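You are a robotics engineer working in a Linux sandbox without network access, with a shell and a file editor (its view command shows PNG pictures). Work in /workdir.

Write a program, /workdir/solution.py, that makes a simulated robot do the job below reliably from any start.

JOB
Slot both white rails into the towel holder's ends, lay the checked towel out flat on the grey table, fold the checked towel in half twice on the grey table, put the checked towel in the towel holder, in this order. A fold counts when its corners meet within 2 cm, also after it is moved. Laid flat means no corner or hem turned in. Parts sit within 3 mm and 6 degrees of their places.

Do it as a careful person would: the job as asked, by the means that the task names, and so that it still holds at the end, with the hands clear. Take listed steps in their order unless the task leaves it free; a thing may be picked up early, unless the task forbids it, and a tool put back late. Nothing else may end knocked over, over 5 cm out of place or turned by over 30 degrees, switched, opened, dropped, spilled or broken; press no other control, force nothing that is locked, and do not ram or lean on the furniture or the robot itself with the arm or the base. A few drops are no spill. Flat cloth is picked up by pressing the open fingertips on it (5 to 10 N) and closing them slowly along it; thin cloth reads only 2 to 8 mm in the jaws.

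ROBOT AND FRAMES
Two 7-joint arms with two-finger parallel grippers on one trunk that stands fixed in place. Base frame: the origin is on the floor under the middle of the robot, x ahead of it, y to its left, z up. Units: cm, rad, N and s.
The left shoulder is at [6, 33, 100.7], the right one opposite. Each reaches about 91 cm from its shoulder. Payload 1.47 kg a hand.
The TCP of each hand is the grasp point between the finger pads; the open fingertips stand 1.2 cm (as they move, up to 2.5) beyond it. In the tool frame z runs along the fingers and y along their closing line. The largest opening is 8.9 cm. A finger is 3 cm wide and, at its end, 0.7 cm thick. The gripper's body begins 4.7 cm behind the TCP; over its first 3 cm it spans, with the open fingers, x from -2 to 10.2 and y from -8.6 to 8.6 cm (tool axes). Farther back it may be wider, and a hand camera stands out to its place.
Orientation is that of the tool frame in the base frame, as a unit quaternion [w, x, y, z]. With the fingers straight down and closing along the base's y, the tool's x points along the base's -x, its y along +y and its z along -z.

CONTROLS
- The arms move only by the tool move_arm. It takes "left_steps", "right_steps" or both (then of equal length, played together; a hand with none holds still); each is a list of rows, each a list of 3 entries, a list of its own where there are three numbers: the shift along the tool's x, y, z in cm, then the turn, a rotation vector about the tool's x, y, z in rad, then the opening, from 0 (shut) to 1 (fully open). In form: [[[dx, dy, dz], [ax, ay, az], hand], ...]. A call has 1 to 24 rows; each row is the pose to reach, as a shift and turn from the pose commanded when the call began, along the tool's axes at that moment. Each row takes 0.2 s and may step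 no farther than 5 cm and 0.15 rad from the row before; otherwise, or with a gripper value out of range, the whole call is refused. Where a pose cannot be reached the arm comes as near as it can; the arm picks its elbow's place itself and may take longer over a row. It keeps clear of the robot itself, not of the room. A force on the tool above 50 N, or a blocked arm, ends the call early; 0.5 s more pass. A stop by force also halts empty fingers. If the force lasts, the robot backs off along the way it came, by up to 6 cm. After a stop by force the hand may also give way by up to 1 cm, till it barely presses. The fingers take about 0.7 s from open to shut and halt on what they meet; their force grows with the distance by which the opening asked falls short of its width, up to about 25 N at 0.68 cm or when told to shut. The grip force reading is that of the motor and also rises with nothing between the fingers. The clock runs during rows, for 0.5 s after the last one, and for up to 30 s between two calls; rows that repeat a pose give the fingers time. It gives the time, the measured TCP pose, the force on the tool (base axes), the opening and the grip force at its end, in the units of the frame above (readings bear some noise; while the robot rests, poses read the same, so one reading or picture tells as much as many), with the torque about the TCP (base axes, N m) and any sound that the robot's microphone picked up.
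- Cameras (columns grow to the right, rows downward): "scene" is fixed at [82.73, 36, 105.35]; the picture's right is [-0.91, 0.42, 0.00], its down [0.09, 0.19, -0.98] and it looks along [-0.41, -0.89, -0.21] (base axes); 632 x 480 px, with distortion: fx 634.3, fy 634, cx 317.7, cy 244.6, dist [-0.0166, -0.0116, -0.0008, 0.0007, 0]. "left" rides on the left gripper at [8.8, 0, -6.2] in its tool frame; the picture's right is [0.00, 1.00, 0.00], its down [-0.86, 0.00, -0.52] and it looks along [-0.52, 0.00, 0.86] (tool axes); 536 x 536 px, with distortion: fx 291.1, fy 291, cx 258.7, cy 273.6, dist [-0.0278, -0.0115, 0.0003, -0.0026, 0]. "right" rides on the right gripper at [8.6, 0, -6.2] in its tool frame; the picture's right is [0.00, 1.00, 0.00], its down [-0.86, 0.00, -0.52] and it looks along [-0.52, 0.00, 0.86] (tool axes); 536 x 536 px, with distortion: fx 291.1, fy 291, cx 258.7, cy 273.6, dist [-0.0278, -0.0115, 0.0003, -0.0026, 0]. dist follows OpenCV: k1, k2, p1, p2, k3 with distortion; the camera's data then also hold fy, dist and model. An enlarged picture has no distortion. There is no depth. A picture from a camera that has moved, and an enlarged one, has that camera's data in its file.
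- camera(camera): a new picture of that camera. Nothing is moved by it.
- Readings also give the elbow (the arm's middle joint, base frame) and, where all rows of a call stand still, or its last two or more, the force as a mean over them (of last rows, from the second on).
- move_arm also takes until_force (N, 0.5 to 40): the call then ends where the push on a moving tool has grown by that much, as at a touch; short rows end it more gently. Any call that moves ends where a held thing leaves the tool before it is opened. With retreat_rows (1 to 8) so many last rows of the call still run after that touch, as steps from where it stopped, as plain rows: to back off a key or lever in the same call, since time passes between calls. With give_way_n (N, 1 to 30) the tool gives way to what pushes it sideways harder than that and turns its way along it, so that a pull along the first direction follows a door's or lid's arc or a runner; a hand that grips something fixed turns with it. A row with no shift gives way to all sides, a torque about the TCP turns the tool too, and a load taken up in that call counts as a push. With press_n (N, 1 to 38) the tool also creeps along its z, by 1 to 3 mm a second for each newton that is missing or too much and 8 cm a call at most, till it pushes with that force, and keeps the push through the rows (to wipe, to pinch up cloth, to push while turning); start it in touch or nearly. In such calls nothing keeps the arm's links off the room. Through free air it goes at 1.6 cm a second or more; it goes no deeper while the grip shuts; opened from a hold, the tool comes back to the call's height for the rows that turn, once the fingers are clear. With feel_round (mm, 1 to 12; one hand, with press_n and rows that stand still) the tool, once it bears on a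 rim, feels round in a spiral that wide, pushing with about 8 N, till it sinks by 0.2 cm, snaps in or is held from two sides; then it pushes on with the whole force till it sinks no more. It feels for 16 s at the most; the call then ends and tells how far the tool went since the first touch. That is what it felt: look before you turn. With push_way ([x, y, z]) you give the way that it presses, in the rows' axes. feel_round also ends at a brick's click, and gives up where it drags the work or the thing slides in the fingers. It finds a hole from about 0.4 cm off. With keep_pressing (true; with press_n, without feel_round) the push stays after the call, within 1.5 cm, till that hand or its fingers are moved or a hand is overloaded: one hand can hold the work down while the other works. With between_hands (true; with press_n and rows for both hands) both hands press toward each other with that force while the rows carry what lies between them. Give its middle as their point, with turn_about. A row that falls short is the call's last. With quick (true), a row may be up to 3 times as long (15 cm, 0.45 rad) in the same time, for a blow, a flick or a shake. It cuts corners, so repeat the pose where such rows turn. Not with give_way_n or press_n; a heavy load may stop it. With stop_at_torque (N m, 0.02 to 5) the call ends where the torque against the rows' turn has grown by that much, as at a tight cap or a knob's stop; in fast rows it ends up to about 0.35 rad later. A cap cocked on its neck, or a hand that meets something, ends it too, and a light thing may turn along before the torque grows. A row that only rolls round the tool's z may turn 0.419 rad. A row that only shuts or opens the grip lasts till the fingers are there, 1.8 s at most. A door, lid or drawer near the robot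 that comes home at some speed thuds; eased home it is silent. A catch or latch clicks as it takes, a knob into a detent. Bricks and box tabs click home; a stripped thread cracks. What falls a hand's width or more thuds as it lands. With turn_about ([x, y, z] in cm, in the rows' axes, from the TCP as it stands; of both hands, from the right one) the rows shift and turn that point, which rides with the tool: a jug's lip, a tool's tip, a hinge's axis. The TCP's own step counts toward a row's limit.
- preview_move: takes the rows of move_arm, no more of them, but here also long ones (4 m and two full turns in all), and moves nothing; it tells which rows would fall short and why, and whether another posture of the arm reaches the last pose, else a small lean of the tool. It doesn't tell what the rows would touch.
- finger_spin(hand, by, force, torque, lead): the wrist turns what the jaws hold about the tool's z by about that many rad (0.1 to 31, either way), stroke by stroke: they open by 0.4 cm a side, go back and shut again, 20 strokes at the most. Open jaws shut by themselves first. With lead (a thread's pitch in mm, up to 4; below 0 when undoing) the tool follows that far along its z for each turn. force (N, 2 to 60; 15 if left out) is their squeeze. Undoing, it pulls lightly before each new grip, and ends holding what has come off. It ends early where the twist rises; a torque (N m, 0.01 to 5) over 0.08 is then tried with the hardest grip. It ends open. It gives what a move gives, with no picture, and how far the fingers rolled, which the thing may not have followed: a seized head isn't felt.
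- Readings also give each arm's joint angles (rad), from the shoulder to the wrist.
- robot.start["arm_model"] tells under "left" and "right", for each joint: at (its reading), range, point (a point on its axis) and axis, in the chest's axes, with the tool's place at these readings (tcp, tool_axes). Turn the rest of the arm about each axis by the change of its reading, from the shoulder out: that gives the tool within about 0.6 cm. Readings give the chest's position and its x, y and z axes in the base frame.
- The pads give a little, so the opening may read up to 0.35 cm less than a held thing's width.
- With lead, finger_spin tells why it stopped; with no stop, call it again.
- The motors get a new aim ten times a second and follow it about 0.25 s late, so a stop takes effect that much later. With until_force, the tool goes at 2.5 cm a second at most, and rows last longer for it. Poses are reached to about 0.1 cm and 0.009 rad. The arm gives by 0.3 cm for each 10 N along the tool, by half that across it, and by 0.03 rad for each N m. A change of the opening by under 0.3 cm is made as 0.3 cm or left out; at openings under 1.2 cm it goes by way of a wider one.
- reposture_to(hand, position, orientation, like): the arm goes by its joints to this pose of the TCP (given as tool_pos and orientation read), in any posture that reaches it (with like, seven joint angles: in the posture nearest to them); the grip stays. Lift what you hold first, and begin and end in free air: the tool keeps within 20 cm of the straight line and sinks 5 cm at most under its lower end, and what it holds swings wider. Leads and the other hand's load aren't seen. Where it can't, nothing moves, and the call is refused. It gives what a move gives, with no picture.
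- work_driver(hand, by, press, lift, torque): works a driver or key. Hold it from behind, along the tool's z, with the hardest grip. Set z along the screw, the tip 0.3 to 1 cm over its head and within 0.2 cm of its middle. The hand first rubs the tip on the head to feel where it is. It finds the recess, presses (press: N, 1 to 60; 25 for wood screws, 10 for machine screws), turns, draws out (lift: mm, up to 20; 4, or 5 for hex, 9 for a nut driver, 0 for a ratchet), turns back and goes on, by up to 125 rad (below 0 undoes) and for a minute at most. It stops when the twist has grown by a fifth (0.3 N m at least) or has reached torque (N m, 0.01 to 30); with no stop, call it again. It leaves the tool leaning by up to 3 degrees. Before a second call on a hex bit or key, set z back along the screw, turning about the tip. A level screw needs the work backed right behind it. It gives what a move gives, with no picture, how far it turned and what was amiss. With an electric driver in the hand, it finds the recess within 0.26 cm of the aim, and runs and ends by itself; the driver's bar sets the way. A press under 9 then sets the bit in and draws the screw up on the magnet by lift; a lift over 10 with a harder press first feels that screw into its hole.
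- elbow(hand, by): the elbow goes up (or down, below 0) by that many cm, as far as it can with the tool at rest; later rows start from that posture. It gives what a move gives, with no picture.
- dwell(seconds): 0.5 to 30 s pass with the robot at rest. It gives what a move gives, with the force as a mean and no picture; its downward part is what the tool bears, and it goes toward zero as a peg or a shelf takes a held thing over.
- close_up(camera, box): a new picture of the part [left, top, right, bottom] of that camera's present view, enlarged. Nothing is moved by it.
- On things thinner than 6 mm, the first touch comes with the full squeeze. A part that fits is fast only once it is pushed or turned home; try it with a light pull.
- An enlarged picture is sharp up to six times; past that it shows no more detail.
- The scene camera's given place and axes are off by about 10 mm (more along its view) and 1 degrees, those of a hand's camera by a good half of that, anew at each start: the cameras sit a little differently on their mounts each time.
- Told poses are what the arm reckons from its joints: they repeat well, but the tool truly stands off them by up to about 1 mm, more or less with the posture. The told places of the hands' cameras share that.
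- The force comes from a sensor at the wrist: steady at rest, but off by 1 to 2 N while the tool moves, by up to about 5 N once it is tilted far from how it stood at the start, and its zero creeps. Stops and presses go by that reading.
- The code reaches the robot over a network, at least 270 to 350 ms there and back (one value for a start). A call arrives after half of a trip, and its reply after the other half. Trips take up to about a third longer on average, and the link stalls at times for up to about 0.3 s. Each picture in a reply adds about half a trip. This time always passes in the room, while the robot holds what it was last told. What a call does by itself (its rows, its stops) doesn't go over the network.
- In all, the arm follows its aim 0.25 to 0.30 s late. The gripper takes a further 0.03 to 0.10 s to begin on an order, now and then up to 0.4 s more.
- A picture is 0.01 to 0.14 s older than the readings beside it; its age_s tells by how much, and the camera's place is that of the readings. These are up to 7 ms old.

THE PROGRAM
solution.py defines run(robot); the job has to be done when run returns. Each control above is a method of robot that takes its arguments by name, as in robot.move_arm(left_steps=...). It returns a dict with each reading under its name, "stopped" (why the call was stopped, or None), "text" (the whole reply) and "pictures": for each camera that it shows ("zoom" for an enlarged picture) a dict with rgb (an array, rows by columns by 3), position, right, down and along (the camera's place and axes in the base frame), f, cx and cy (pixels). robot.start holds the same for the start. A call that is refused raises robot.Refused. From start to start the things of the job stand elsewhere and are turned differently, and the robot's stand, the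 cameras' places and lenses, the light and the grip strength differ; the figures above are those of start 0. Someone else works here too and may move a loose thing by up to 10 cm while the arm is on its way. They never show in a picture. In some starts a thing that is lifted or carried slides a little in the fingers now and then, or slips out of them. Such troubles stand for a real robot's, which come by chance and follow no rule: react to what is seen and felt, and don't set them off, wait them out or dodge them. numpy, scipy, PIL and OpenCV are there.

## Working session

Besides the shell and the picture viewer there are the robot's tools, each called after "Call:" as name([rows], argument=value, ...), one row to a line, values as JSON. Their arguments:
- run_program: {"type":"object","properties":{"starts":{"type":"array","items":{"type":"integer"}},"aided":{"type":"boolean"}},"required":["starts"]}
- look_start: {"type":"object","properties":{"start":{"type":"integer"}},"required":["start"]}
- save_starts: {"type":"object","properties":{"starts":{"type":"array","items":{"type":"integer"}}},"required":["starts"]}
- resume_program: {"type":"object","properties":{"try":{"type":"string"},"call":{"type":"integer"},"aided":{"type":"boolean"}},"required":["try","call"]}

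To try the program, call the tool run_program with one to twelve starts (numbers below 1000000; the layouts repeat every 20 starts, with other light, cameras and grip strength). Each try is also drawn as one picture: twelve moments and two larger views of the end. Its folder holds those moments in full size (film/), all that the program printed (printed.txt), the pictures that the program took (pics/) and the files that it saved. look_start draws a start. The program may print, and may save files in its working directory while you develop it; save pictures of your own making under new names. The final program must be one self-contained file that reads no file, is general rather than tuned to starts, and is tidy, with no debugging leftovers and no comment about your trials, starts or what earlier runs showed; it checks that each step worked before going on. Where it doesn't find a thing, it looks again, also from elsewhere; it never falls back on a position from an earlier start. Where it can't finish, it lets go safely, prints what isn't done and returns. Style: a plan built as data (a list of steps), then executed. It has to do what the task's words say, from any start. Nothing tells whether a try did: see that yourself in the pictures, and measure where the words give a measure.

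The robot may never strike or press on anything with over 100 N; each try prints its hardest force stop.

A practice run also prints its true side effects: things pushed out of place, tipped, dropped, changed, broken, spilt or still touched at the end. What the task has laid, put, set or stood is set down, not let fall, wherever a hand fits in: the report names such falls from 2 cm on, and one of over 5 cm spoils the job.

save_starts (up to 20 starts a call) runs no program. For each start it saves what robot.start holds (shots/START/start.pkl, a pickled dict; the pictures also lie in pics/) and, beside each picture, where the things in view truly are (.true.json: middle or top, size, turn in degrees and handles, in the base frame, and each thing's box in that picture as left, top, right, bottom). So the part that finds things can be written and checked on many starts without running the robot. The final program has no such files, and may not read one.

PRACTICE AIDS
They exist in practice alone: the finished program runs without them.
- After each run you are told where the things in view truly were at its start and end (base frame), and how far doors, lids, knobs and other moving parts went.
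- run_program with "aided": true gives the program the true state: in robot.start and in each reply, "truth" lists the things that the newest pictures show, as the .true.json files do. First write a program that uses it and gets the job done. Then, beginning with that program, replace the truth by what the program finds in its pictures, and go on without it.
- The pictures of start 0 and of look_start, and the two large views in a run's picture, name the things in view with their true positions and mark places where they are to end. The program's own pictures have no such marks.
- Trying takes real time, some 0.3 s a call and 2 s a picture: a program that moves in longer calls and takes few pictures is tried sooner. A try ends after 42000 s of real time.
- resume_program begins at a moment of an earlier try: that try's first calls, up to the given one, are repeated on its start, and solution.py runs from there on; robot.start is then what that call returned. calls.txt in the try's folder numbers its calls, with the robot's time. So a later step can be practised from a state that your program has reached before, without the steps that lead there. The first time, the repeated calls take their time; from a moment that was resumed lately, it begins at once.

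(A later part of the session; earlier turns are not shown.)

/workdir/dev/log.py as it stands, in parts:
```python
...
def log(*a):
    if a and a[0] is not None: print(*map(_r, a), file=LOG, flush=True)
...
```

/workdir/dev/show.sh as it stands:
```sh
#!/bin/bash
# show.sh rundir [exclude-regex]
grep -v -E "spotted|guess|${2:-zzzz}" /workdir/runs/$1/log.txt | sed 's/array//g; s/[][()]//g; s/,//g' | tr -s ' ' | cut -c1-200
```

```bash
cd /workdir; python3 - <<'E'
import glob,re,ast
for d in sorted(glob.glob('runs/05[036]_*')+glob.glob('runs/039_*')):
    try: L=open(d+'/log.txt').read().splitlines()
    except: continue
    out=[]
    for i,l in enumerate(L):
        if l.startswith('flat?') and 'TRUTH' in L[i-1]:
            m=re.match(r'\s*TRUTH (\[\[.*?\]\]) \[.*?\] ([\d.]+)',L[i-1])
            if m:
                C=ast.literal_eval(m.group(1)); out.append(f"{m.group(2)}:{[c[2] for c in C]}")
    if out: print(d[5:],' '.join(out).replace(', ',' '))
E
bash dev/show.sh 056_start161 "^spot" | head -70; cat runs/056_start161/printed.txt
```

```text
039_start102 0.65:[0.8 0.1 1.2 0.3] 0.64:[0.2 0.1 1.2 0.3] 0.6:[0.2 0.4 0.1 0.1] 0.6:[0.2 0.4 0.1 0.1] 0.98:[0.1 1.2 0.2 0.1]
039_start103 0.77:[0.4 0.3 0.3 0.2] 0.92:[0.3 0.1 0.3 0.1] 0.72:[0.2 0.2 0.1 0.1] 0.72:[0.2 0.2 0.1 0.1] 0.98:[0.1 0.1 0.1 0.1]
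039_start107 0.56:[1.1 0.1 0.6 0.3] 0.99:[0.1 0.1 0.1 0.1]
039_start108 0.5:[1.5 0.4 0.1 0.3] 0.99:[0.7 0.1 0.1 0.1]
039_start112 0.75:[0.9 0.1 0.2 0.2] 0.98:[0.8 0.1 0.1 0.1]
050_start120 0.64:[0.1 0.1 0.4 0.2] 0.91:[0.2 0.1 0.1 0.1] 0.54:[0.3 0.2 0.1 0.1] 0.54:[0.3 0.2 0.1 0.1] 0.6:[0.2 0.2 0.2 0.3] 0.99:[0.3 0.2 0.1 0.1]
050_start121 0.67:[0.1 0.1 1.5 0.2] 0.95:[0.1 0.1 0.2 0.1] 0.88:[0.1 0.1 0.1 0.1] 0.62:[0.4 0.2 0.1 0.1] 0.94:[0.1 0.4 0.1 0.1] 0.97:[0.1 0.4 0.2 0.1]
050_start123 0.71:[0.3 0.3 0.3 0.4] 0.96:[0.3 0.1 0.3 0.1]
050_start125 0.63:[0.1 0.4 0.3 0.3] 0.98:[0.1 0.1 0.1 0.1]
050_start130 0.66:[0.2 0.1 0.9 0.2] 0.98:[0.1 0.1 0.1 0.1]
050_start131 0.59:[0.2 0.3 0.5 0.3] 0.98:[0.4 0.3 0.1 0.1]
050_start133 0.56:[0.3 0.1 0.1 0.2] 0.98:[0.2 0.1 0.1 0.1]
050_start134 0.43:[0.1 0.1 2.4 0.1] 0.58:[0.4 0.2 0.7 0.2] 0.49:[0.1 0.4 0.5 0.4]
050_start137 0.76:[0.1 0.1 0.3 0.2] 0.98:[0.2 0.1 0.1 0.2]
050_start139 0.76:[0.3 0.1 0.7 0.2] 0.96:[0.1 0.1 0.1 0.1] 0.97:[0.1 0.1 0.1 0.1] 0.94:[0.1 0.1 0.1 0.1] 0.69:[0.3 0.2 0.1 0.4] 0.98:[1.4 0.7 0.1 0.3]
053_start141 0.72:[0.2 0.2 0.1 0.8] 0.97:[0.1 0.5 0.2 0.6]
053_start142 0.32:[0.1 0.6 0.2 0.3] 0.65:[0.2 0.1 0.4 0.2] 0.64:[0.2 0.1 0.3 0.2] 0.65:[0.3 1.3 0.1 0.2] 0.98:[0.6 2.3 0.1 0.1]
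053_start143 0.75:[0.9 0.1 0.8 0.3]
053_start144 0.77:[0.3 0.1 0.3 0.3] 0.98:[0.3 0.1 0.1 0.7] 0.97:[0.2 0.1 0.2 0.7] 0.98:[0.1 0.1 0.1 0.7]
053_start146 0.61:[0.9 0.1 0.3 0.2] 0.97:[0.3 0.1 0.1 0.1]
053_start147 0.65:[0.1 0.1 0.3 0.2] 0.54:[0.2 0.1 0.1 0.1] 0.61:[0.4 1.0 2.9 0.3] 0.97:[0.3 0.2 0.3 0.1] 0.63:[0.3 0.2 0.3 3.5] 0.95:[0.1 0.1 0.2 1.3] 0.58:[4.4 0.6 0.3 1.4] 0.37:[0.9 2.2 0.3 1.3]
053_start148 0.68:[0.1 0.1 0.2 0.2] 0.93:[0.1 0.1 0.1 0.1] 0.85:[0.2 0.1 0.2 0.1] 0.6:[0.2 0.2 0.1 0.2] 0.94:[0.1 0.8 0.1 0.1] 0.96:[0.1 0.8 0.1 0.2]
053_start152 0.76:[0.8 0.1 0.2 0.2] 0.97:[0.7 0.1 0.3 0.1] 0.71:[0.4 0.2 0.1 0.1] 0.97:[0.1 2.2 0.1 0.1] 0.72:[1.0 0.1 0.2 0.2] 0.66:[0.3 0.2 0.1 0.1]
053_start155 0.42:[0.1 0.3 0.7 0.5] 0.42:[0.1 0.3 1.3 0.4] 0.42:[0.1 0.3 1.3 0.4] 0.42:[0.1 0.3 0.1 0.4] 0.42:[0.1 0.3 0.1 0.4] 0.42:[0.1 0.3 0.3 0.4] 0.31:[0.1 0.1 0.1 1.0]
053_start157 0.46:[0.3 0.1 0.1 1.8] 0.31:[0.1 0.1 0.9 2.2] 0.25:[0.1 0.1 0.1 1.5] 0.22:[0.1 0.4 0.1 1.0] 0.28:[0.1 0.2 0.2 1.2] 0.21:[0.1 0.1 0.1 0.5]
053_start158 0.73:[0.3 0.1 0.4 0.2] 0.98:[0.2 0.1 0.2 0.1]
056_start164 0.8:[0.8 0.1 0.3 1.1] 0.99:[0.7 0.1 0.1 1.4] 0.97:[0.6 0.1 0.1 1.4] 0.96:[0.6 0.1 0.1 1.4] 0.95:[0.5 0.1 0.1 1.4]
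VARIANT 1 {'edge': 'closed' 'aside': -2.7 'gap': 4.8 'stow_lean': 0.3}
STEP take the hands aside 0.0
STEP calibrate the camera 5.5
calibrated 0. 0.01 -0. -0.35 0.09 0.07 0.98 0.83 0.93 41.92 -55.49 74. -11.82
STEP find the rails 25.0
inspect 0.96 41.89 -55.47 74. -0.02 -3.58 2.9 0.26 3.63 2.9 
STEP slot the first rail 32.6
near 0.98 0.99 0.94 0.01 0. 0. -0.05 -0.05 0. 
held 0.88 1.0 0.22 -0.11 0.06 -0. -0.01 0. 0.16 -0.03 0.25
in 0.0 -0. -0.1 0.05 -0.1 -0.2 -0.5 0.02 0.02 0.02
home 0.02 0.03 -0.12 -0.4 -0.2 0.6
 end -1 1.0 0.6503964 0.43359652 0.83 0.02 -0.09 0. -0.06
inspect 0.8 41.94 -55.5 74. -1 0.02 3.58 2.9 
STEP slot the second rail 82.2
near 1.0 0.51 -0.01 -0.02 0. 0.05 0. 0. 
TROUBLE Slipped'stopped in row 4 right hand: the held thing left the tool; the commanded pose is now the measured one'
STEP find the rails 121.6
 end -1 1.0 0.65181714 0.43019748 0.74 0.25 -0.1 0. -0.07
inspect 0.43 41.77 -56.28 74. -1 0.93 6.58 2.9 
STEP slot the first rail 125.5
STEP slot the second rail 125.5
near 1.0 0.59 -0.05 0.05 -0. -0.01 0.06 0. 
TROUBLE Trouble'the fingers met something on their way to the rail'
STEP find the rails 156.8
TROUBLE Trouble"the towel holder's outline could not be made out"
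STEP find the rails 169.8
 end -1 1.0 0.6500537 0.44445974 0.89 0.02 -0.11 0. 0.05
inspect 0.8 42.06 -55.03 74. -1 2.23 5.53 2.9 
STEP slot the first rail 173.6
STEP slot the second rail 173.6
near 0.86 0.68 -0.05 1.32 -0.24 0.03 -0.09 0. 
TROUBLE Trouble'the rail is no longer where it was'
STEP find the rails 200.1
TROUBLE Trouble"the towel holder's outline could not be made out"
STEP find the rails 213.1
 end -1 1.0 0.64788705 0.43241087 0.81 0.02 -0.1 0. 0.05
inspect 0.78 42.09 -55.02 74. -1 0.91 5.78 2.9 
STEP slot the first rail 217.8
STEP slot the second rail 217.8
near 1.0 0.75 -0.05 0.04 -0.03 -0.01 -0.02 0. 
TROUBLE Trouble'the fingers met something on their way to the rail'
STEP find the rails 248.9
 end -1 1.0 0.65235496 0.43393642 0.74 0.26 -0.11 0. 0.07
inspect 0.43 42.2 -55.24 74. -1 1.15 6.54 2.9 
STEP slot the first rail 252.8
STEP slot the second rail 252.8
near 1.0 0.58 -0.03 0.07 -0.04 0.02 0.03 0. 
TROUBLE Trouble'the fingers met something on their way to the rail'
STEP find the rails 285.6
 end -1 1.0 0.65907395 0.4453733 0.84 -0.01 -0.11 0. 0.04
inspect 0.78 42.5 -53.9 74. -1 1.12 5.74 2.9 
STEP slot the first rail 289.4
STEP slot the second rail 289.4
near 1.0 0.73 -0.04 0.11 -0. 0. 0.01 0. 
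TROUBLE Trouble'the fingers met something on their way to the rail'
Could not slot the second rail: stopped in row 4 (right hand): the held thing left the tool; the commanded pose is now the measured one.
Could not slot the second rail: the fingers met something on their way to the rail.
Could not find the rails: the towel holder's outline could not be made out.
Could not slot the second rail: the rail is no longer where it was.
Could not find the rails: the towel holder's outline could not be made out.
Could not slot the second rail: the fingers met something on their way to the rail.
Could not slot the second rail: the fingers met something on their way to the rail.
Could not slot the second rail: the fingers met something on their way to the rail.
['slot the second rail', 'find room on the table', 'take the towel by a corner', 'take it by a hem', 'lay it down by that hem', 'lay the towel flat', 'pinch its middle', 'fold it in half', 'see that the first fold meets', 'pinch its new middle', 'fold it in half again', 'look at the holder again', 'see that the second fold meets', 'take up the folded towel', 'lay it in the holder', 'see that it lies folded in the holder', 'take the hands clear']
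```

```bash
cd /workdir; cat src/40_rails.py
```

```text
# ---------------------------------------------------------------- slotting the rails

ENTRY_TILT = 0.047
ENTRY_SWINGS = (0.0, 0.009, -0.009)
CARRY_CLEARANCE = 2.0
SIGHTING = {"height": 0.8, "short": 0.4, "inward": 3.8}
END_PLAY = (HOLDER_SIZE[1] - 2 * BOARD - RAIL_SIZE[0]) / 2
SEARCH_SPOTS = [(50, -48), (50, -15), (45, -70), (70, -40), (50, 10)]
HANDOVER_SPOT, HANDOVER_ROLL = np.array([44.0, -4.0, 94.0]), -0.62


def rail_held(point, turn=(0, 0, 0)):
    """A rail in the axes of a hand that grips this point of it, turned so from straight onto its top edge."""
    tool = Rotation.from_euler("zyx", turn).as_matrix() @ np.diag([1.0, -1.0, -1.0])
    return replace(rail_at((0, 0), 0), centre=-np.asarray(point, float) @ tool, axes=tool.T, play=IN_JAWS)


BY_FACES = rail_held([3, 0, 1.1])
BY_EDGES = rail_held([3, -1.65, 0], (0, 0, PI / 2))
BY_FAR_END = rail_held([-8, 0, 1.3], (PI, -0.5, 0))


def hand_for(held, rail, back=0.0, gap=None):
    """The hand's pose that has the rail as held, or so far back from that."""
    axes = rail.axes @ held.axes.T
    return replace(Aim.of(rail.centre - axes @ (held.centre + [0, 0, back]), axes), gap=gap)


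class HolderWork:
    """Keeps track of the holder and slots its rails, with the right hand."""

    def __init__(self, arms, eye):
        self.arms, self.eye = arms, eye
        self.holder = self.overview = self.held = None
        self.loose, self.filled = [], []

    def search(self):
        for spot in SEARCH_SPOTS:
            self.holder = spot_holder(self.eye.look(spot, 55), spot)
            if self.holder:
                return
        raise Trouble("the towel holder is not in sight")

    def view_from_above(self):
        """A picture with the holder in its middle; the holder's rough pose is taken from it."""
        for _ in range(4):
            if self.holder is None:
                self.search()
            before = self.holder
            view = self.eye.look(before.centre, 38, closing_yaw("right", before.centre, heading(before.angle)))
            self.holder = spot_holder(view, before.centre)
            if self.holder:
                self.holder = holder_at(self.holder.centre, nearest_turn(self.holder.angle, before.angle))
                if np.linalg.norm(self.holder.centre - before.centre) < 5:
                    return view
        raise Trouble("the towel holder could not be brought into view")

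    def calibrate(self):
        """Finds how the camera really sits on its mount, from pictures of the holder taken all round."""
        views = [self.view_from_above()]
        bodies = [self.holder] + spot_rails(views[0], self.holder)
        centre = self.holder.centre[:2]
        for turn, distance, aside in ((-PI / 2, 30, 0), (-0.3, 42, 11), (0.3, 42, -11), (PI / 2, 24, 0)):
            yaw = easy_yaw("right", centre) + turn
            views.append(self.eye.look(centre + aside * left_of(heading(yaw)), distance, yaw))
        bodies, mount, shares = fit_bodies(views, bodies, np.zeros(6), True, (20, 12, 6, 3, 2, 2))
        log("calibrated", mount, shares, bodies[0].centre, math.degrees(bodies[0].angle))
        if shares[0] < 0.55 or max(abs(mount) / MOUNT_SPREAD) > 4:
            raise Trouble("the pictures of the towel holder do not agree")
        self.eye.mount, self.holder = mount, bodies[0]

    def inspect(self):
        """Looks where the holder is, whether the rails pushed home are still there, and where loose ones are."""
        self.overview = self.view_from_above()
        self.holder, share = locate_holder(self.overview, self.holder)
        if share < 0.4:
            raise Trouble("the towel holder's outline could not be made out")
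        self.filled = [end for end in self.filled if is_seated(self.overview, self.holder, end)]
        self.loose = spot_rails(self.overview, self.holder, self.filled)
        log("inspect", share, self.holder.centre, self.filled, [self.holder.to_local(b.centre) for b in self.loose])

    def choose_way(self):
        """Which slot the first loose rail goes to, the wall that the camera is to be over, and the yaw to grip with.

        The turn on the way is to pass by the other rail, and the wrist is to stay well within its range.
        """
        rail, ways = self.loose[0], []
        for end, half_turns, side in itertools.product({1, -1} - set(self.filled), (0, 1), (1, -1)):
            spot = self.holder.to_world([end * (SLOT_OFFSET - SIGHTING["inward"]), 0, 0])
            yaw = nearest_turn(rail.angle + half_turns * PI, easy_yaw("right", rail.centre), 2 * PI)
            turn = nearest_turn(self.holder.angle + side * PI / 2 - yaw, 0, 2 * PI)
            swept = at_height([spot[:2] + along * heading(yaw + share * turn)
                               for along in range(-10, 11) for share in np.linspace(0, 1, 10)], TABLE_Z)
            crosses = any((abs(other.to_local(swept)[:, :2]) < RAIL_SIZE[:2] / 2 + 0.3).all(1).any()
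                          for other in self.loose[1:])
            strain = max(abs(yaw - easy_yaw("right", rail.centre)), abs(yaw + turn - easy_yaw("right", spot)))
            ways.append((strain + 10 * (strain > 2.45) + 2 * crosses + 0.2 * abs(turn), end, side, yaw))
        return min(ways)[1:]

    def examine_rail(self, yaw):
        """The first loose rail's full pose, from pictures of both its sides; its x points against the yaw."""
        rough = rail_at(self.loose[0].centre, yaw + PI)
        views = [self.overview] + [self.eye.look(rough.centre[:2] + aside * left_of(heading(yaw)), 30, yaw)
                                   for aside in (13, -13)]
        slotted = [replace(rail_in_slot(self.holder, end), play=FIXED) for end in self.filled]
        dump("examine", (views, rough, self.loose[1:] + slotted + [self.holder]))
        rail, share = locate_rail(views, rough, self.loose[1:] + slotted + [self.holder])
        if share < 0.5:
            raise Trouble("the rail could not be made out")
        return rail

    def grip(self, hand, held, rail, width):
        """Comes onto the rail from 4.5 cm away and shuts the jaws on it."""
        arms = self.arms
        arms.go({hand: hand_for(held, rail, 4.5, width + 2.6)})
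        if not arms.go({hand: hand_for(held, rail)}, until_force=6):
            raise Trouble("the fingers met something on their way to the rail")
        arms.go({hand: arms.shifted(hand, 0, gap=0)})
        if abs(arms.width(hand) - width) > 0.35:
            raise Trouble("the rail is not in the jaws")
        arms.holding = {hand}

    def pick_rail(self, yaw):
        """Takes up the first loose rail by its faces, with one end under the camera."""
        rail = self.examine_rail(yaw)
        upright = rail.axes[2, 2] > 0.7
        self.held = BY_FACES if upright else BY_EDGES
        self.arms.go({"right": hand_for(self.held, rail, 10, FULL_GAP)}, rest=1)
        bodies = [replace(rail, play=ON_TABLE if upright else FALLEN)] + self.loose[1:] + [self.holder]
        bodies, _, shares = fit_bodies([self.eye.snap()], bodies, self.eye.mount)
        log("near", shares, rail.to_local(bodies[0].centre), self.holder.to_local(bodies[-1].centre))
        if shares[0] < 0.4 or np.linalg.norm(bodies[0].centre - rail.centre) > 1.2:
            raise Trouble("the rail is no longer where it was")
        self.grip("right", self.held, rail, RAIL_SIZE[1 if upright else 2])
        self.lift_clear()
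        if not upright:
            self.turn_upright()

    def turn_upright(self):
        """Passes a rail that is held by its edges to the left hand, and takes it back by its faces."""
        arms = self.arms
        level = replace(BY_FACES, centre=HANDOVER_SPOT, axes=level_axes(-PI / 2))
        rolled = level.moved([0, 0, 0, HANDOVER_ROLL, 0, 0])
        arms.go({"right": replace(arms.here("right"), pos=at_height(arms.pos("right"), HANDOVER_SPOT[2]))},
                {"right": hand_for(BY_EDGES, rolled), "left": hand_for(BY_FAR_END, rolled, 14)}, step=3)
        self.grip("left", BY_FAR_END, rolled, RAIL_SIZE[1])
        arms.go({"right": hand_for(BY_EDGES, rolled, gap=7)}, {"right": hand_for(BY_EDGES, rolled, 9)})
        arms.go({"right": hand_for(BY_FACES, level, 12), "left": hand_for(BY_FAR_END, level)})
        self.grip("right", BY_FACES, level, RAIL_SIZE[1])
        self.held = BY_FACES
        arms.go({"left": hand_for(BY_FAR_END, level, gap=4)}, {"left": hand_for(BY_FAR_END, level, 9)},
                {"left": PARKED["left"]})

    def rail_in_hand(self):
        axes = self.arms.axes("right")
        return replace(self.held, centre=self.arms.pos("right") + axes @ self.held.centre, axes=axes @ self.held.axes)

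    def lift_clear(self):
        """Lifts the rail straight up till it is clear of the holder's rim."""
        lowest = self.rail_in_hand().to_world(BOX_CORNERS * RAIL_SIZE)[:, 2].min()
        rise = np.array([0, 0, max(0.0, RIM_Z + CARRY_CLEARANCE - lowest)])
        self.arms.go({"right": self.arms.shifted("right", rise)}, step=1.2)

    def over_slot(self, slot, height, short=0.0, tilt=0.0, inward=0.0, swing=0.0):
        """The move that has the rail's end under the camera so high above the rim and so far short of home.

        slot names the holder's end and the wall that the camera is over. tilt raises the rail's other end and
        swing moves it aside.
        """
        end, side = slot
        axes = self.holder.axes @ level_axes(swing - side * PI / 2) @ Rotation.from_euler("y", tilt).as_matrix()
        corner = self.holder.to_world([end * (SLOT_OFFSET - inward), side * (short - RAIL_SIZE[0] / 2),
                                       HOLDER_SIZE[2] + height])
        rail = replace(self.held, centre=corner - axes @ (RAIL_SIZE * [0.5, 0, -0.5]), axes=axes)
        return {"right": hand_for(self.held, rail)}

    def carry(self, slot):
        """Brings the rail along the holder, and then turns it across, beside its slot."""
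        spot = self.holder.to_world([slot[0] * (SLOT_OFFSET - SIGHTING["inward"]), 0, 0])
        lengthwise = self.holder.axes[:, 0] * self.holder.axes[:, 0].dot(spot - self.rail_in_hand().centre)
        self.arms.go({"right": self.arms.shifted("right", lengthwise)},
                     self.over_slot(slot, **dict(SIGHTING, height=CARRY_CLEARANCE)), step=2)

    def measure(self):
        """Sees in one picture how the rail sits in the jaws and where the holder is; gives how far the rail slid."""
        if self.arms.width("right") < RAIL_SIZE[1] / 2:
            raise Slipped("the rail has left the jaws")
        expected, holder = self.rail_in_hand(), replace(self.holder, play=CLOSE_BY)
        (rail, holder), _, shares = fit_bodies([self.eye.snap()], [expected, holder], self.eye.mount,
                                               reaches=(40, 20, 10, 5, 2, 2))
        log("held", shares, expected.to_local(rail.centre), np.degrees(Rotation.from_matrix(expected.axes.T @ rail.axes).as_rotvec()), self.holder.to_local(holder.centre))
        if min(shares) < 0.4:
            raise Trouble("the rail and its slot could not be made out")
        axes, ends = self.arms.axes("right"), RAIL_SIZE * [[0.5, 0, 0], [-0.5, 0, 0]]
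        self.holder = holder
        self.held = replace(rail, centre=(rail.centre - self.arms.pos("right")) @ axes, axes=axes.T @ rail.axes)
        if self.held.to_local([[1.5, 0, 2.5], [-1.5, 0, 2.5]])[:, 2].min() < -RAIL_SIZE[2] / 2 - 0.1:
            raise Trouble("the rail sits too deep in the jaws")
        return np.linalg.norm(rail.to_world(ends) - expected.to_world(ends), axis=1).max()

    def sight(self, slot):
        """Holds the rail just over the rim beside its slot till it is seen to sit still in the jaws."""
        for _ in range(4):
            self.arms.go(self.over_slot(slot, **SIGHTING), step=1.5, rest=2)
            if self.measure() < 0.7:
                return
            self.lift_clear()
        raise Trouble("the rail keeps sliding in the jaws")

    def push_home(self, slot, swing):
        """Dips one end of the rail into its slot, sets it against the wall, levels it and lowers it.

        Tells whether it went all the way down.
        """
        arms = self.arms

        def pose(*arguments):
            return self.over_slot(slot, *arguments, swing=swing)

        arms.go(pose(0.45, 0.3, ENTRY_TILT), step=1, rest=1)
        arms.go(pose(0.45, 0.3, ENTRY_TILT), rest=1)
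        levelled = pose(-1.1, -END_PLAY / 2)
        arms.go(pose(-0.65, 0.3, ENTRY_TILT), pose(-0.65, -END_PLAY / 2, ENTRY_TILT), levelled,
                step=0.15, until_force=5)
        log("in", swing, arms.pos("right") - levelled["right"].pos, arms.force("right"), arms.readings["right_torque"])
        if arms.pos("right")[2] < levelled["right"].pos[2] + 0.5:
            arms.go(pose(-1.5), pose(FLOOR_Z - RIM_Z - 0.8), step=0.3, until_force=7)
        log("home", arms.pos("right") - pose(FLOOR_Z - RIM_Z)["right"].pos, arms.force("right"))
        return arms.pos("right")[2] < pose(FLOOR_Z - RIM_Z)["right"].pos[2] + 0.45

    def stand_back(self):
        """Stands the held rail lengthwise in the holder, away from the other loose one."""
        aside = sum(-math.copysign(4.0, self.holder.to_local(other.centre)[1]) for other in self.loose[1:])
        angle = nearest_turn(self.holder.angle, easy_yaw("right", self.holder.centre) + PI)
        spot = self.holder.to_world([0, aside, 0])
        self.lift_clear()
        self.arms.go({"right": hand_for(self.held, rail_at(spot, angle, RIM_Z + CARRY_CLEARANCE))}, step=2)
        self.arms.go({"right": hand_for(self.held, rail_at(spot, angle, FLOOR_Z - 1))}, step=0.4, until_force=6)

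    def insert(self, slot):
        """Tries the rail in its slot, each time measured afresh and swung a little differently."""
        self.carry(slot)
        for swing in ENTRY_SWINGS:
            self.sight(slot)
            if self.push_home(slot, swing):
                return
            self.lift_clear()
        raise Trouble("the rail does not go into its slot")

    def slot_rail(self):
        """Slots a loose rail; if it will not go in, it is stood back in the holder."""
        arms = self.arms
        if not self.loose:
            raise Trouble("no loose rail is in sight")
        end, side, yaw = self.choose_way()
        try:
            self.pick_rail(yaw)
            self.insert((end, side))
            self.filled.append(end)
        except Trouble as trouble:
            if arms.holding == {"right"} and not isinstance(trouble, Slipped):
                self.stand_back()
            raise
        finally:
            arms.holding.clear()
            arms.go({"right": arms.shifted("right", 0, gap=arms.width("right") + 2.6)},
                    {"right": arms.shifted("right", np.array([0, 0, 10]))})

    def fill(self, count):
        """Slots another rail, unless so many are in already."""
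        if len(self.filled) < count:
            self.slot_rail()
            self.inspect()
        self.require(count)

    def require(self, count):
        if len(self.filled) < count:
            raise Trouble("a rail is not seen in its slot")

    def confirm(self):
        """Looks afresh where the holder is and that both rails are in."""
        self.inspect()
        self.require(2)
```

```bash
cd /workdir; ls runs/056_start161/pics | grep png | tr '\n' ' '; cat dev/mont.py | head -30; sed -n 1,60p src/30_holder.py
```

```text
000_left.png 000_right.png 000_scene.png 004_right.png 007_right.png 009_right.png 012_right.png 014_right.png 017_right.png 020_right.png 023_right.png 025_right.png 028_right.png 037_right.png 046_right.png 049_right.png 051_right.png 054_right.png 071_right.png 073_right.png 076_right.png 079_right.png 091_right.png 099_right.png 102_right.png 104_right.png 107_right.png 116_right.png 124_right.png 126_right.png 128_right.png 131_right.png 142_right.png 144_right.png 146_right.png 149_right.png 160_right.png 162_right.png 164_right.png 167_right.png import sys, cv2, numpy as np, os
def mont(files, out, cols=3, h=536, label=True):
    ims=[]
    for f in files:
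        im = cv2.imread(f) if isinstance(f,str) else f
        s=h/im.shape[0]; im=cv2.resize(im,None,fx=s,fy=s,interpolation=cv2.INTER_AREA if s<1 else cv2.INTER_CUBIC)
        if label and isinstance(f,str): cv2.putText(im,os.path.basename(f)[:-4],(4,16),0,0.5,(0,0,255),1,cv2.LINE_AA)
        ims.append(im)
    W=max(i.shape[1] for i in ims)
    ims=[cv2.copyMakeBorder(i[:h],0,h-min(h,i.shape[0]),0,W-i.shape[1],0) for i in ims]
    cols=min(cols,len(ims))
    while len(ims)%cols: ims.append(ims[0]*0)
    cv2.imwrite(out,np.vstack([np.hstack(ims[r:r+cols]) for r in range(0,len(ims),cols)]))
if __name__=='__main__':
    mont(sys.argv[4:], sys.argv[1], int(sys.argv[2]), int(sys.argv[3]))
# ---------------------------------------------------------------- seeing the holder and the rails

HOLDER_SIZE = np.array([34.0, 23.0, 5.0])
BOARD = 0.8
FLOOR_Z, RIM_Z = TABLE_Z + BOARD, TABLE_Z + HOLDER_SIZE[2]
SLOT_OFFSET, SLOT_WIDTH, RIB = 15.6, 1.8, 0.4
RAIL_SIZE, RAIL_ROUNDING = np.array([21.2, 1.4, 4.2]), 0.13
MOUNT_SPREAD = np.array([0.01, 0.01, 0.01, 0.5, 0.5, 0.8])
BOX_EDGES = [(a, a | bit) for a in range(8) for bit in (1, 2, 4) if not a & bit]
BOX_CORNERS = np.array([[(k >> axis & 1) - 0.5 for axis in range(3)] for k in range(8)])


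FIXED = (0.0,) * 6
ON_TABLE = (1.0, 1.0, 0.0, 0.0, 0.0, 0.1)
CLOSE_BY = (0.5, 0.5, 0.2, 0.003, 0.003, 0.02)
IN_JAWS = (1.0, 0.2, 0.5, 0.0, 0.05, 0.0)
FALLEN = (1.0, 1.0, 1.0, 0.03, 0.1, 0.1)


@dataclass
class Body:
    """A rigid thing made of boxes, each a middle and a size in the thing's own axes.

    The thing reaches by rounding beyond its boxes. play tells how freely it may be shifted along and
    turned about its axes to fit a picture.
    """
    boxes: list
    white: bool
    centre: np.ndarray
    axes: np.ndarray
    rounding: float = 0.0
    play: tuple = ON_TABLE

    @property
    def angle(self):
        return angle_of(self.axes[:, 0])

    def moved(self, change):
        return replace(self, centre=self.to_world(change[:3]),
                       axes=self.axes @ Rotation.from_rotvec(change[3:]).as_matrix())

    def to_world(self, local):
        return self.centre + np.asarray(local) @ self.axes.T

    def to_local(self, points):
        return (np.asarray(points) - self.centre) @ self.axes

    def depth(self, origin, rays):
        """How far along each ray the thing is met, or infinity."""
        start, rays = self.to_local(origin), rays @ self.axes + 1e-12
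        nearest = np.full(len(rays), np.inf)
        for middle, size in self.boxes:
            one, other = (middle - size / 2 - start) / rays, (middle + size / 2 - start) / rays
            enter, leave = np.minimum(one, other).max(1), np.maximum(one, other).min(1)
            nearest = np.where((enter < leave) & (enter > 0), np.minimum(nearest, enter), nearest)
        return nearest

    def edge_points(self, spacing):
        """Points along the edges and the edges' directions there, in the thing's own axes."""
        points, ways = [], []
```

```bash
cd /workdir/runs/056_start161/pics; python3 /workdir/dev/mont.py /workdir/tmp/m.png 4 400 054_right.png 071_right.png 073_right.png 076_right.png 079_right.png 091_right.png 099_right.png 107_right.png; sed -n 52,95p ../calls.txt | tr '\n' ';'
```

```text
52 121.6 s reposture_to;53 125.5 s move_arm;54 125.8 s camera;55 131.2 s move_arm;56 131.5 s camera;57 134.1 s move_arm;58 134.4 s camera;59 142.9 s move_arm;60 143.2 s camera;61 144.7 s move_arm;62 146.6 s move_arm;63 148.5 s move_arm;64 149.8 s move_arm;65 151.6 s move_arm;66 154.5 s move_arm;67 155.6 s reposture_to;68 156.8 s reposture_to;69 160.7 s move_arm;70 161.0 s camera;71 162.5 s move_arm;72 163.8 s move_arm;73 167.5 s move_arm;74 168.7 s reposture_to;75 169.8 s reposture_to;76 173.6 s move_arm;77 174.0 s camera;78 179.2 s move_arm;79 179.5 s camera;80 182.1 s move_arm;81 182.5 s camera;82 190.7 s move_arm;83 191.0 s camera;84 193.0 s move_arm;85 194.3 s move_arm;86 195.9 s move_arm;87 197.9 s move_arm;88 199.0 s reposture_to;89 200.1 s reposture_to;90 204.0 s move_arm;91 204.4 s camera;92 205.9 s move_arm;93 207.2 s move_arm;94 210.9 s move_arm;95 212.0 s reposture_to;
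```

View /workdir/tmp/m.png

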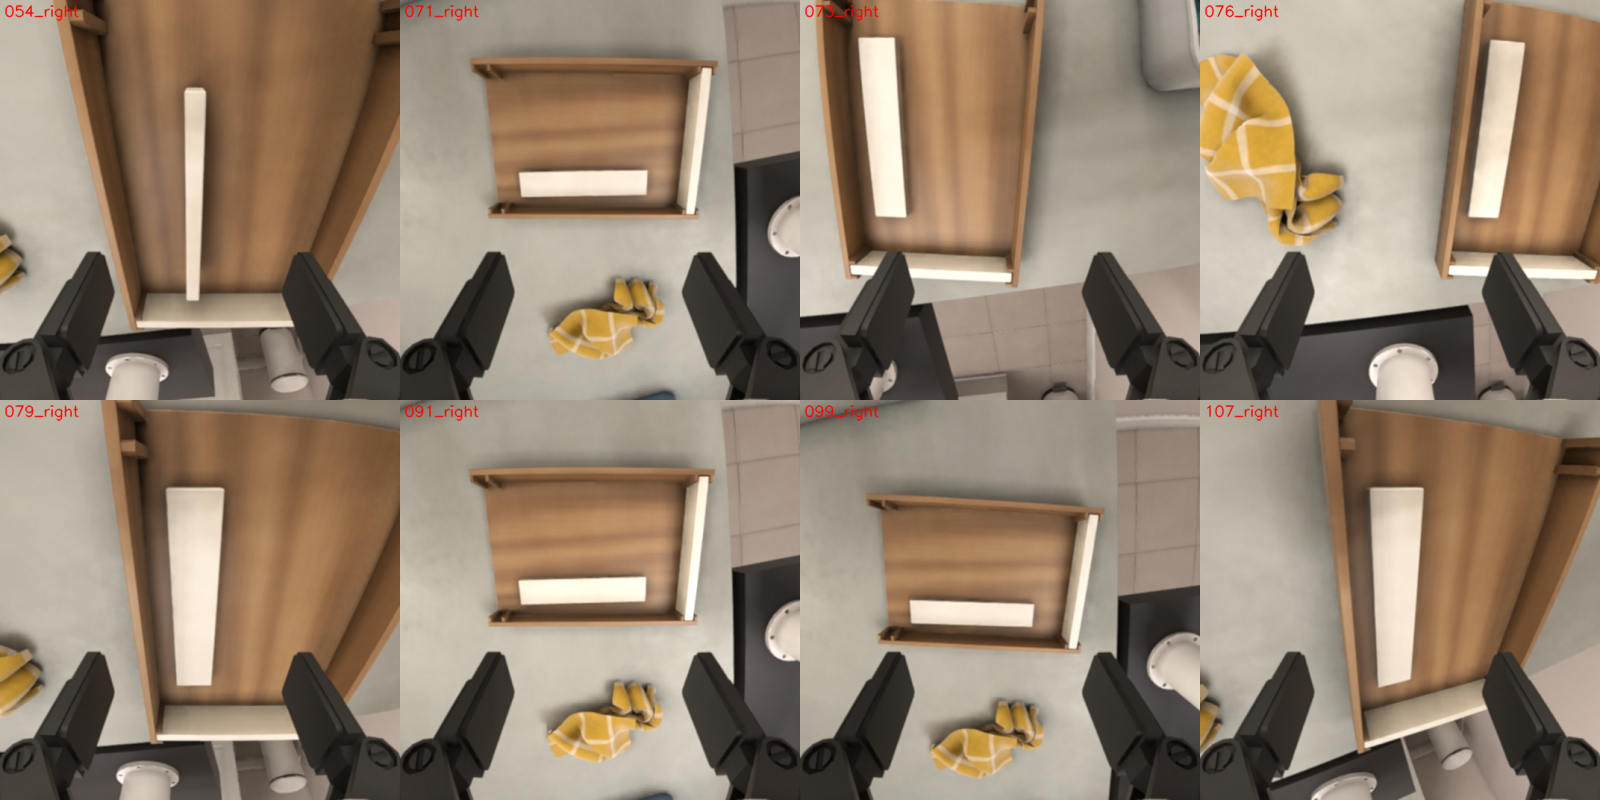

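```bash
cd /workdir; sed -n 60,290p src/30_holder.py; cat dev/kit.py dev/t11.py
```

```text
        points, ways = [], []
        for middle, size in self.boxes:
            corners = middle + BOX_CORNERS * size
            for a, b in BOX_EDGES:
                span = corners[b] - corners[a]
                count = max(5, int(np.linalg.norm(span) / spacing))
                points.append(corners[a] + span * np.linspace(0, 1, count + 2)[1:-1, None])
                ways.append(np.tile(unit(span), (count, 1)))
        return np.concatenate(points), np.concatenate(ways)


def level_axes(angle):
    return Rotation.from_euler("z", angle).as_matrix()


def holder_at(centre, angle):
    length, width, height = HOLDER_SIZE
    boxes = [([0, 0, BOARD / 2], [length, width, BOARD])]
    for side in (1, -1):
        boxes.append(([0, side * (width - BOARD) / 2, height / 2], [length, BOARD, height]))
        for end in (1, -1):
            boxes.append(([end * (SLOT_OFFSET + (SLOT_WIDTH + RIB) / 2), side * (width - 3 * BOARD) / 2, height / 2],
                          [RIB, BOARD, height]))
    return Body(list(np.array(boxes, float)), False, at_height(centre, TABLE_Z), level_axes(angle))


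def rail_at(centre, angle, ground=FLOOR_Z):
    return Body([(np.zeros(3), RAIL_SIZE - 2 * RAIL_ROUNDING)], True, at_height(centre, ground + RAIL_SIZE[2] / 2),
                level_axes(angle), RAIL_ROUNDING)


def rail_in_slot(holder, end):
    return rail_at(holder.to_world([end * SLOT_OFFSET, 0, 0]), holder.angle + PI / 2)


def is_wood(tones):
    red, yellow = tones[..., 0], tones[..., 1]
    return (red > 0.12) & (yellow > 0.05) & (yellow < 1.6 * red)


def spot_holder(view, near):
    """A rough pose of the holder, or None."""
    chart = Chart(near, 50, 0.4)
    tones, seen = chart.draw(view, TABLE_Z + 2.5)
    patches = chart.patches(chart.tidy(chart.tidy(is_wood(tones) & seen, 0.4, 0.8), 2.0, 3.0), 150)
    return holder_at(*chart.box_round(patches[0])[:2]) if patches else None


def locate_holder(view, rough):
    """The holder fitted to a picture, and the share of its outline found.

    A slotted rail hides the end of the floor, so the lengthwise place is first taken from the walls' tops.
    """
    holder = fit_bodies([view], [rough], view.mount, reaches=(16, 8))[0][0]
    along = np.arange(-22, 22.01, 0.1)
    tops = [[(x, side * (HOLDER_SIZE[1] - BOARD) / 2, HOLDER_SIZE[2]) for x in along] for side in (1, -1)]
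    tones, seen = view.tones(holder.to_world(tops))
    wooden = np.where(seen, np.clip(tones[..., 0] / 0.1 - 1, -1, 1), 0).sum(0)
    shift = max(np.arange(-3.5, 3.51, 0.1), key=lambda x: wooden[abs(along - x) < HOLDER_SIZE[0] / 2].sum())
    bodies, _, shares = fit_bodies([view], [holder.moved([shift, 0, 0, 0, 0, 0])], view.mount, reaches=(4, 2, 2))
    return bodies[0], shares[0]


def is_seated(view, holder, end):
    """Whether a rail is down in this slot: its inner face shows pale, and its outline is in place."""
    home = rail_in_slot(holder, end)
    face = np.array([[(along, end * RAIL_SIZE[1] / 2, up) for along in range(-9, 10)] for up in (-1.2, 0, 1.2)])
    floor = [[(x, y, BOARD) for x in range(-14, 15, 2)] for y in range(-9, 10, 2)]
    face_hue, floor_hue = (paleness(view.colours(view.project(points)))
                           for points in (home.to_world(face), holder.to_world(floor)))
    covered = np.mean(face_hue > np.percentile(floor_hue, 30) + 0.07)
    bodies, _, shares = fit_bodies([view], [home, replace(holder, play=FIXED)], view.mount, reaches=(4, 2))
    log("  end", end, covered, np.median(face_hue), np.percentile(floor_hue, 30), shares[0], home.to_local(bodies[0].centre), math.degrees(bodies[0].angle - home.angle))
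    return (covered > 0.3 and shares[0] > 0.55 and np.linalg.norm(bodies[0].centre - home.centre) < 0.4 and
            abs(nearest_turn(bodies[0].angle - home.angle, 0)) < 0.025)


def spot_rails(view, holder, filled=()):
    """Rough poses of the loose rails in and about the holder: bright bars, sought in every direction."""
    chart = Chart(holder.centre, 34, 0.25)
    tones, seen = chart.draw(view, FLOOR_Z + RAIL_SIZE[2] - 0.5)
    blue = tones[..., 2] - tones[..., 1]
    wood = is_wood(tones) & seen
    if not wood.any():
        return []
    inside = chart.fill(rectangle(holder.centre, holder.angle, HOLDER_SIZE[0] + 6, HOLDER_SIZE[1]))
    levels = [min(np.median(blue[wood]), -0.2), 0.0, max(np.percentile(blue[inside & seen], 98), 0.2)]
    white = np.where(seen, np.interp(blue, levels, [0, 0.55, 1]), 0.55).astype(np.float32)
    for end in filled:
        inside &= ~chart.fill(rectangle(rail_in_slot(holder, end).centre, holder.angle, 5, HOLDER_SIZE[1]))
    stencil = Chart((0, 0), 13, chart.cell)
    shapes = list(itertools.product(holder.angle + np.radians(np.arange(0, 180, 3)), RAIL_SIZE[1:]))
    scores = []
    for angle, width in shapes:
        bar = stencil.fill(rectangle((0, 0), angle, RAIL_SIZE[0], width))
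        tips = stencil.fill(rectangle((0, 0), angle, RAIL_SIZE[0] + 2, width)) & ~bar
        flanks = [stencil.fill(rectangle(side * (width / 2 + 1.4) * left_of(heading(angle)), angle, RAIL_SIZE[0], 1.4))
                  for side in (1, -1)]
        bar, tips, *flanks = (cv2.filter2D(white, -1, np.float32(part / part.sum())) for part in [bar, tips] + flanks)
        scores.append((bar - 0.85 * np.maximum(*flanks) - 0.15 * np.minimum(*flanks) - 0.1 * tips) * inside)
    scores, rails = np.array(scores), []
    while len(rails) + len(filled) < 2 and scores.max() > 0.2:
        k, row, column = np.unravel_index(scores.argmax(), scores.shape)
        log("  spotted", float(scores.max()), shapes[k][1])
        rails.append(rail_at(chart.points[row, column], shapes[k][0]))
        scores[:, chart.fill(rectangle(rails[-1].centre, shapes[k][0], 2 * RAIL_SIZE[0], 5.0))] = 0
    return rails


def resting_poses(view, rough):
    """How a rail spotted in this picture may rest: on edge or on its side, each end on the floor or propped up."""
    lens = view.pose()[0]
    rays = rough.to_world(RAIL_SIZE * [[0.5, 0, 0.4], [-0.5, 0, 0.4]]) - lens
    for roll, height in ((0.0, RAIL_SIZE[2]), (-PI / 2, RAIL_SIZE[1])):
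        for props in ((0, 0), (0, 4.2), (4.2, 0), (0, 2), (2, 0), (4.2, 4.2)):
            tops = lens + rays * ((FLOOR_Z + height + np.array(props) - lens[2]) / rays[:, 2])[:, None]
            along = unit(tops[0] - tops[1])
            axes = level_axes(angle_of(along)) @ Rotation.from_euler("xy", [roll, -math.asin(along[2])]).as_matrix()
            yield replace(rough, centre=tops.mean(0) - [0, 0, height / 2], axes=axes, play=FALLEN)


def locate_rail(views, rough, others):
    """The pose of a loose rail that fits the pictures best, and the share of its outline found."""
    best, best_share = None, 0.0
    for guess in resting_poses(views[0], rough):
        bodies, _, shares = fit_bodies(views, [guess] + others, views[0].mount, reaches=(14, 7, 3, 2))
        log("  guess", shares[0], others[-1].to_local(bodies[0].centre), bodies[0].axes[2])
        if shares[0] > best_share:
            best, best_share = bodies[0], shares[0]
        if best_share > 0.85:
            break
    return best, best_share


def paleness(colours, black=30):
    """High for white and grey, low for wood and for what is darker than black."""
    return colours[..., 2] / (colours[..., 0] + black)


def find_steps(colours, by_hue, black):
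    """Where each row of colours steps from dark or wooden to pale, and whether it does."""
    if by_hue:
        profiles = 200 * paleness(ndimage.gaussian_filter1d(colours, 3.0, axis=1), black)
    else:
        change = colours[:, -6:].mean(1) - colours[:, :6].mean(1)
        profiles = np.einsum("ijk,ik->ij", colours, change) / (np.linalg.norm(change, axis=1, keepdims=True) + 1)
        profiles *= (paleness(colours[:, -6:].mean(1), black) > paleness(colours[:, :6].mean(1), black) + 0.06)[:, None]
    slopes = ndimage.gaussian_filter1d(profiles, 3.0, order=1)
    peaks = slopes[:, 8:-8].argmax(1) + 8
    before, top, after = (slopes[np.arange(len(peaks)), peaks + k] for k in (-1, 0, 1))
    return (peaks + 0.5 * (before - after) / np.minimum(before - 2 * top + after, -1e-6),
            (top > 0.8) & (top >= before) & (top >= after))


def match_edges(view, mount, bodies, reach):
    """Finds, within reach pixels of where the bodies' outlines should be, where they are in the picture.

    Gives for each body its outline points (own axes), the pixels found, the outline's normals there,
    and the number of points that were sought.
    """
    place, _ = view.pose(mount)
    offsets = np.arange(-reach - 2, reach + 2.01, 0.25)
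    matches = []
    for body in bodies:
        local, ways = body.edge_points(0.6)
        points, ways = body.to_world(local), ways @ body.axes.T
        rays = points - place
        aside = np.cross(rays, ways)
        aside *= (np.linalg.norm(rays, axis=1) / view.focal[0] / (np.linalg.norm(aside, axis=1) + 1e-9))[:, None]

        def pale_at(shift):
            depths = np.array([other.depth(place, rays + shift * aside) for other in bodies])
            whites = np.array([other.white for other in bodies])[depths.argmin(0)]
            return np.where(np.isinf(depths.min(0)), 1.0, whites)

        rise = pale_at(0.05) - pale_at(-0.05)
        hidden = np.min([other.depth(place, rays) for other in bodies], axis=0) < 0.999
        pixels = view.project(points, mount)
        usable = (rise != 0) & (rise == pale_at(2.5) - pale_at(-2.5)) & ~hidden & view.clear(pixels)
        if not usable.any():
            matches.append((local[:0], pixels[:0], pixels[:0], 0))
            continue
        tangents = view.project(points + 0.1 * ways, mount) - pixels
        normals = tangents[:, ::-1] * [-1, 1] / (np.linalg.norm(tangents, axis=1, keepdims=True) + 1e-9)
        normals *= np.sign(np.sum(normals * (view.project(points + aside, mount) - pixels), 1) * rise)[:, None]
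        local, pixels, normals = local[usable], pixels[usable], normals[usable]
        rim = view.project(points + body.rounding * aside / np.linalg.norm(aside, axis=1, keepdims=True), mount)
        bulge = abs(np.sum((rim[usable] - pixels) * normals, 1))
        lines = pixels[:, None] + (offsets - bulge[:, None])[..., None] * normals[:, None]
        shifts, good = find_steps(view.colours(lines), reach > 2, 30 if body.white else 3)
        matches.append((local[good], (pixels + (offsets[0] + 0.25 * shifts[:, None]) * normals)[good], normals[good], len(local)))
    return matches


def fit_bodies(views, bodies, mount, calibrate=False, reaches=(8, 4, 2, 2)):
    """Shifts and turns the bodies on the table till their outlines fit the pictures.

    With calibrate, the camera's mount is fitted too. Gives the bodies, the mount, and for each body the
    share of its outline that was found in its place.
    """
    scale = np.concatenate([body.play for body in bodies] + [MOUNT_SPREAD * calibrate])
    free = scale > 0
    for reach in reaches:
        matches = [match_edges(view, mount, bodies, reach) for view in views]

        def unpack(values):
            changes = np.zeros(len(scale))
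            changes[free] = values * scale[free]
            return [body.moved(change) for body, change in zip(bodies, changes.reshape(-1, 6))], mount + changes[-6:]

        def misses(values):
            moved, trial = unpack(values)
            return [np.concatenate([np.sum((view.project(body.to_world(found[k][0]), trial) - found[k][1]) *
                                           found[k][2], 1) for view, found in zip(views, matches)])
                    for k, body in enumerate(moved)]

        def cost(values):
            miss = np.concatenate(misses(values))
            return np.concatenate([miss / (1 + (8 * miss / reach)**2)**0.25, 0.2 * reach * values,
                                   math.sqrt(2 * reach) * unpack(values)[1] / MOUNT_SPREAD])

        values = optimize.least_squares(cost, np.zeros(free.sum()), max_nfev=20).x
        shares = [np.sum(abs(miss) < 1.4) / max(12, sum(found[k][3] for found in matches))
                  for k, miss in enumerate(misses(values))]
        bodies, mount = unpack(values)
    return bodies, mount, shares


import os, sys, glob, json, pickle, importlib.util, types, time
sys.path.insert(0, '/workdir/dev')
import numpy as np, cv2
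from tools import load
from mont import mont
from lay import things
S = types.ModuleType('S'); sys.modules['S'] = S
exec(compile(''.join(open(f).read() for f in sorted(glob.glob('/workdir/src/*.py'))), 'src', 'exec'), S.__dict__)
def sdir(s): return f'/workdir/runs/023_start{s}' if s < 9 else f'/workdir/runs/024_start{s}'
def views(d, mount=None, cam='right'):
    mount = np.zeros(6) if mount is None else mount
    return [S.View(load(f), mount) for f in sorted(glob.glob(d + f'/pics/*_{cam}.png')) if '/000_' not in f]
np.set_printoptions(precision=2, suppress=True, linewidth=170)
def _r(a): return round(float(a), 2) if isinstance(a, float) else [_r(b) for b in a] if isinstance(a, (list, tuple)) else a
S.log = lambda *a: print(*map(_r, a)); S.dump = lambda *a: None
def undump(f):
    def un(o):
        if isinstance(o, list): return [un(b) for b in o]
        if isinstance(o, dict) and '_class' in o:
            x = object.__new__(getattr(S, o.pop('_class'))); x.__dict__.update(o); return x
        return o
    return un(pickle.load(open(f, 'rb')))
from kit import *
def draw(c,half=18,sc=1):
    ch=c.chart; t=c.tones; g=np.exp(t[...,2])*170; im=np.stack([g/np.exp(t[...,1]),g,g*np.exp(t[...,0])],-1).clip(0,255).astype(np.uint8).copy()
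    P=lambda p:tuple(np.int32(ch.pixel(p)).tolist())
    cv2.polylines(im,[np.int32(ch.pixel(c.outline))],True,(255,0,0),1)
    for k in c.corners():
        col=(0,0,255) if k.flaw<1.2 else (255,0,255) if k.flaw<2.2 else (60,60,60)
        for e in k.edges: cv2.line(im,P(k.tip),P(k.tip+3*e),col,1)
        cv2.putText(im,'%.1f'%k.flaw,P(k.tip-2*k.inward),0,.45,col,1)
    x,y=P(c.centre); h=int(half/ch.cell); im=cv2.copyMakeBorder(im,h,h,h,h,0)
    return im[y:y+2*h,x:x+2*h].copy()
if __name__=='__main__':
  ims=[];tb=[]
  for s in list(range(12))+list(range(13,20)):
    v=views(sdir(s))[-1]; T=things(s); t=time.time(); c=S.Cloth(v,(50,-10)); ks=c.corners()
    true=np.array(T['checked towel']['own_corners'][2][:2])
    H=T['towel holder']; tab=S.Table([v],c.centre,S.holder_at(H['centre'],np.radians(H['yaw']+90)))
    print(s,[round(k.flaw,1) for k in ks[:3]],ks[0].tip-true,'edge',tab.edge-(T['grey table_top']['top'][0]-39),round(time.time()-t,1))
    ims.append(draw(c))
    im=np.stack([np.clip(tab._to_anything*25,0,255),np.clip(tab._to_anything*25,0,255),np.clip(tab._to_tall*25,0,255)],-1).astype(np.uint8); tb.append(im)
  mont(ims[:5]+tb,'/workdir/tmp/m.png',8,230)
```

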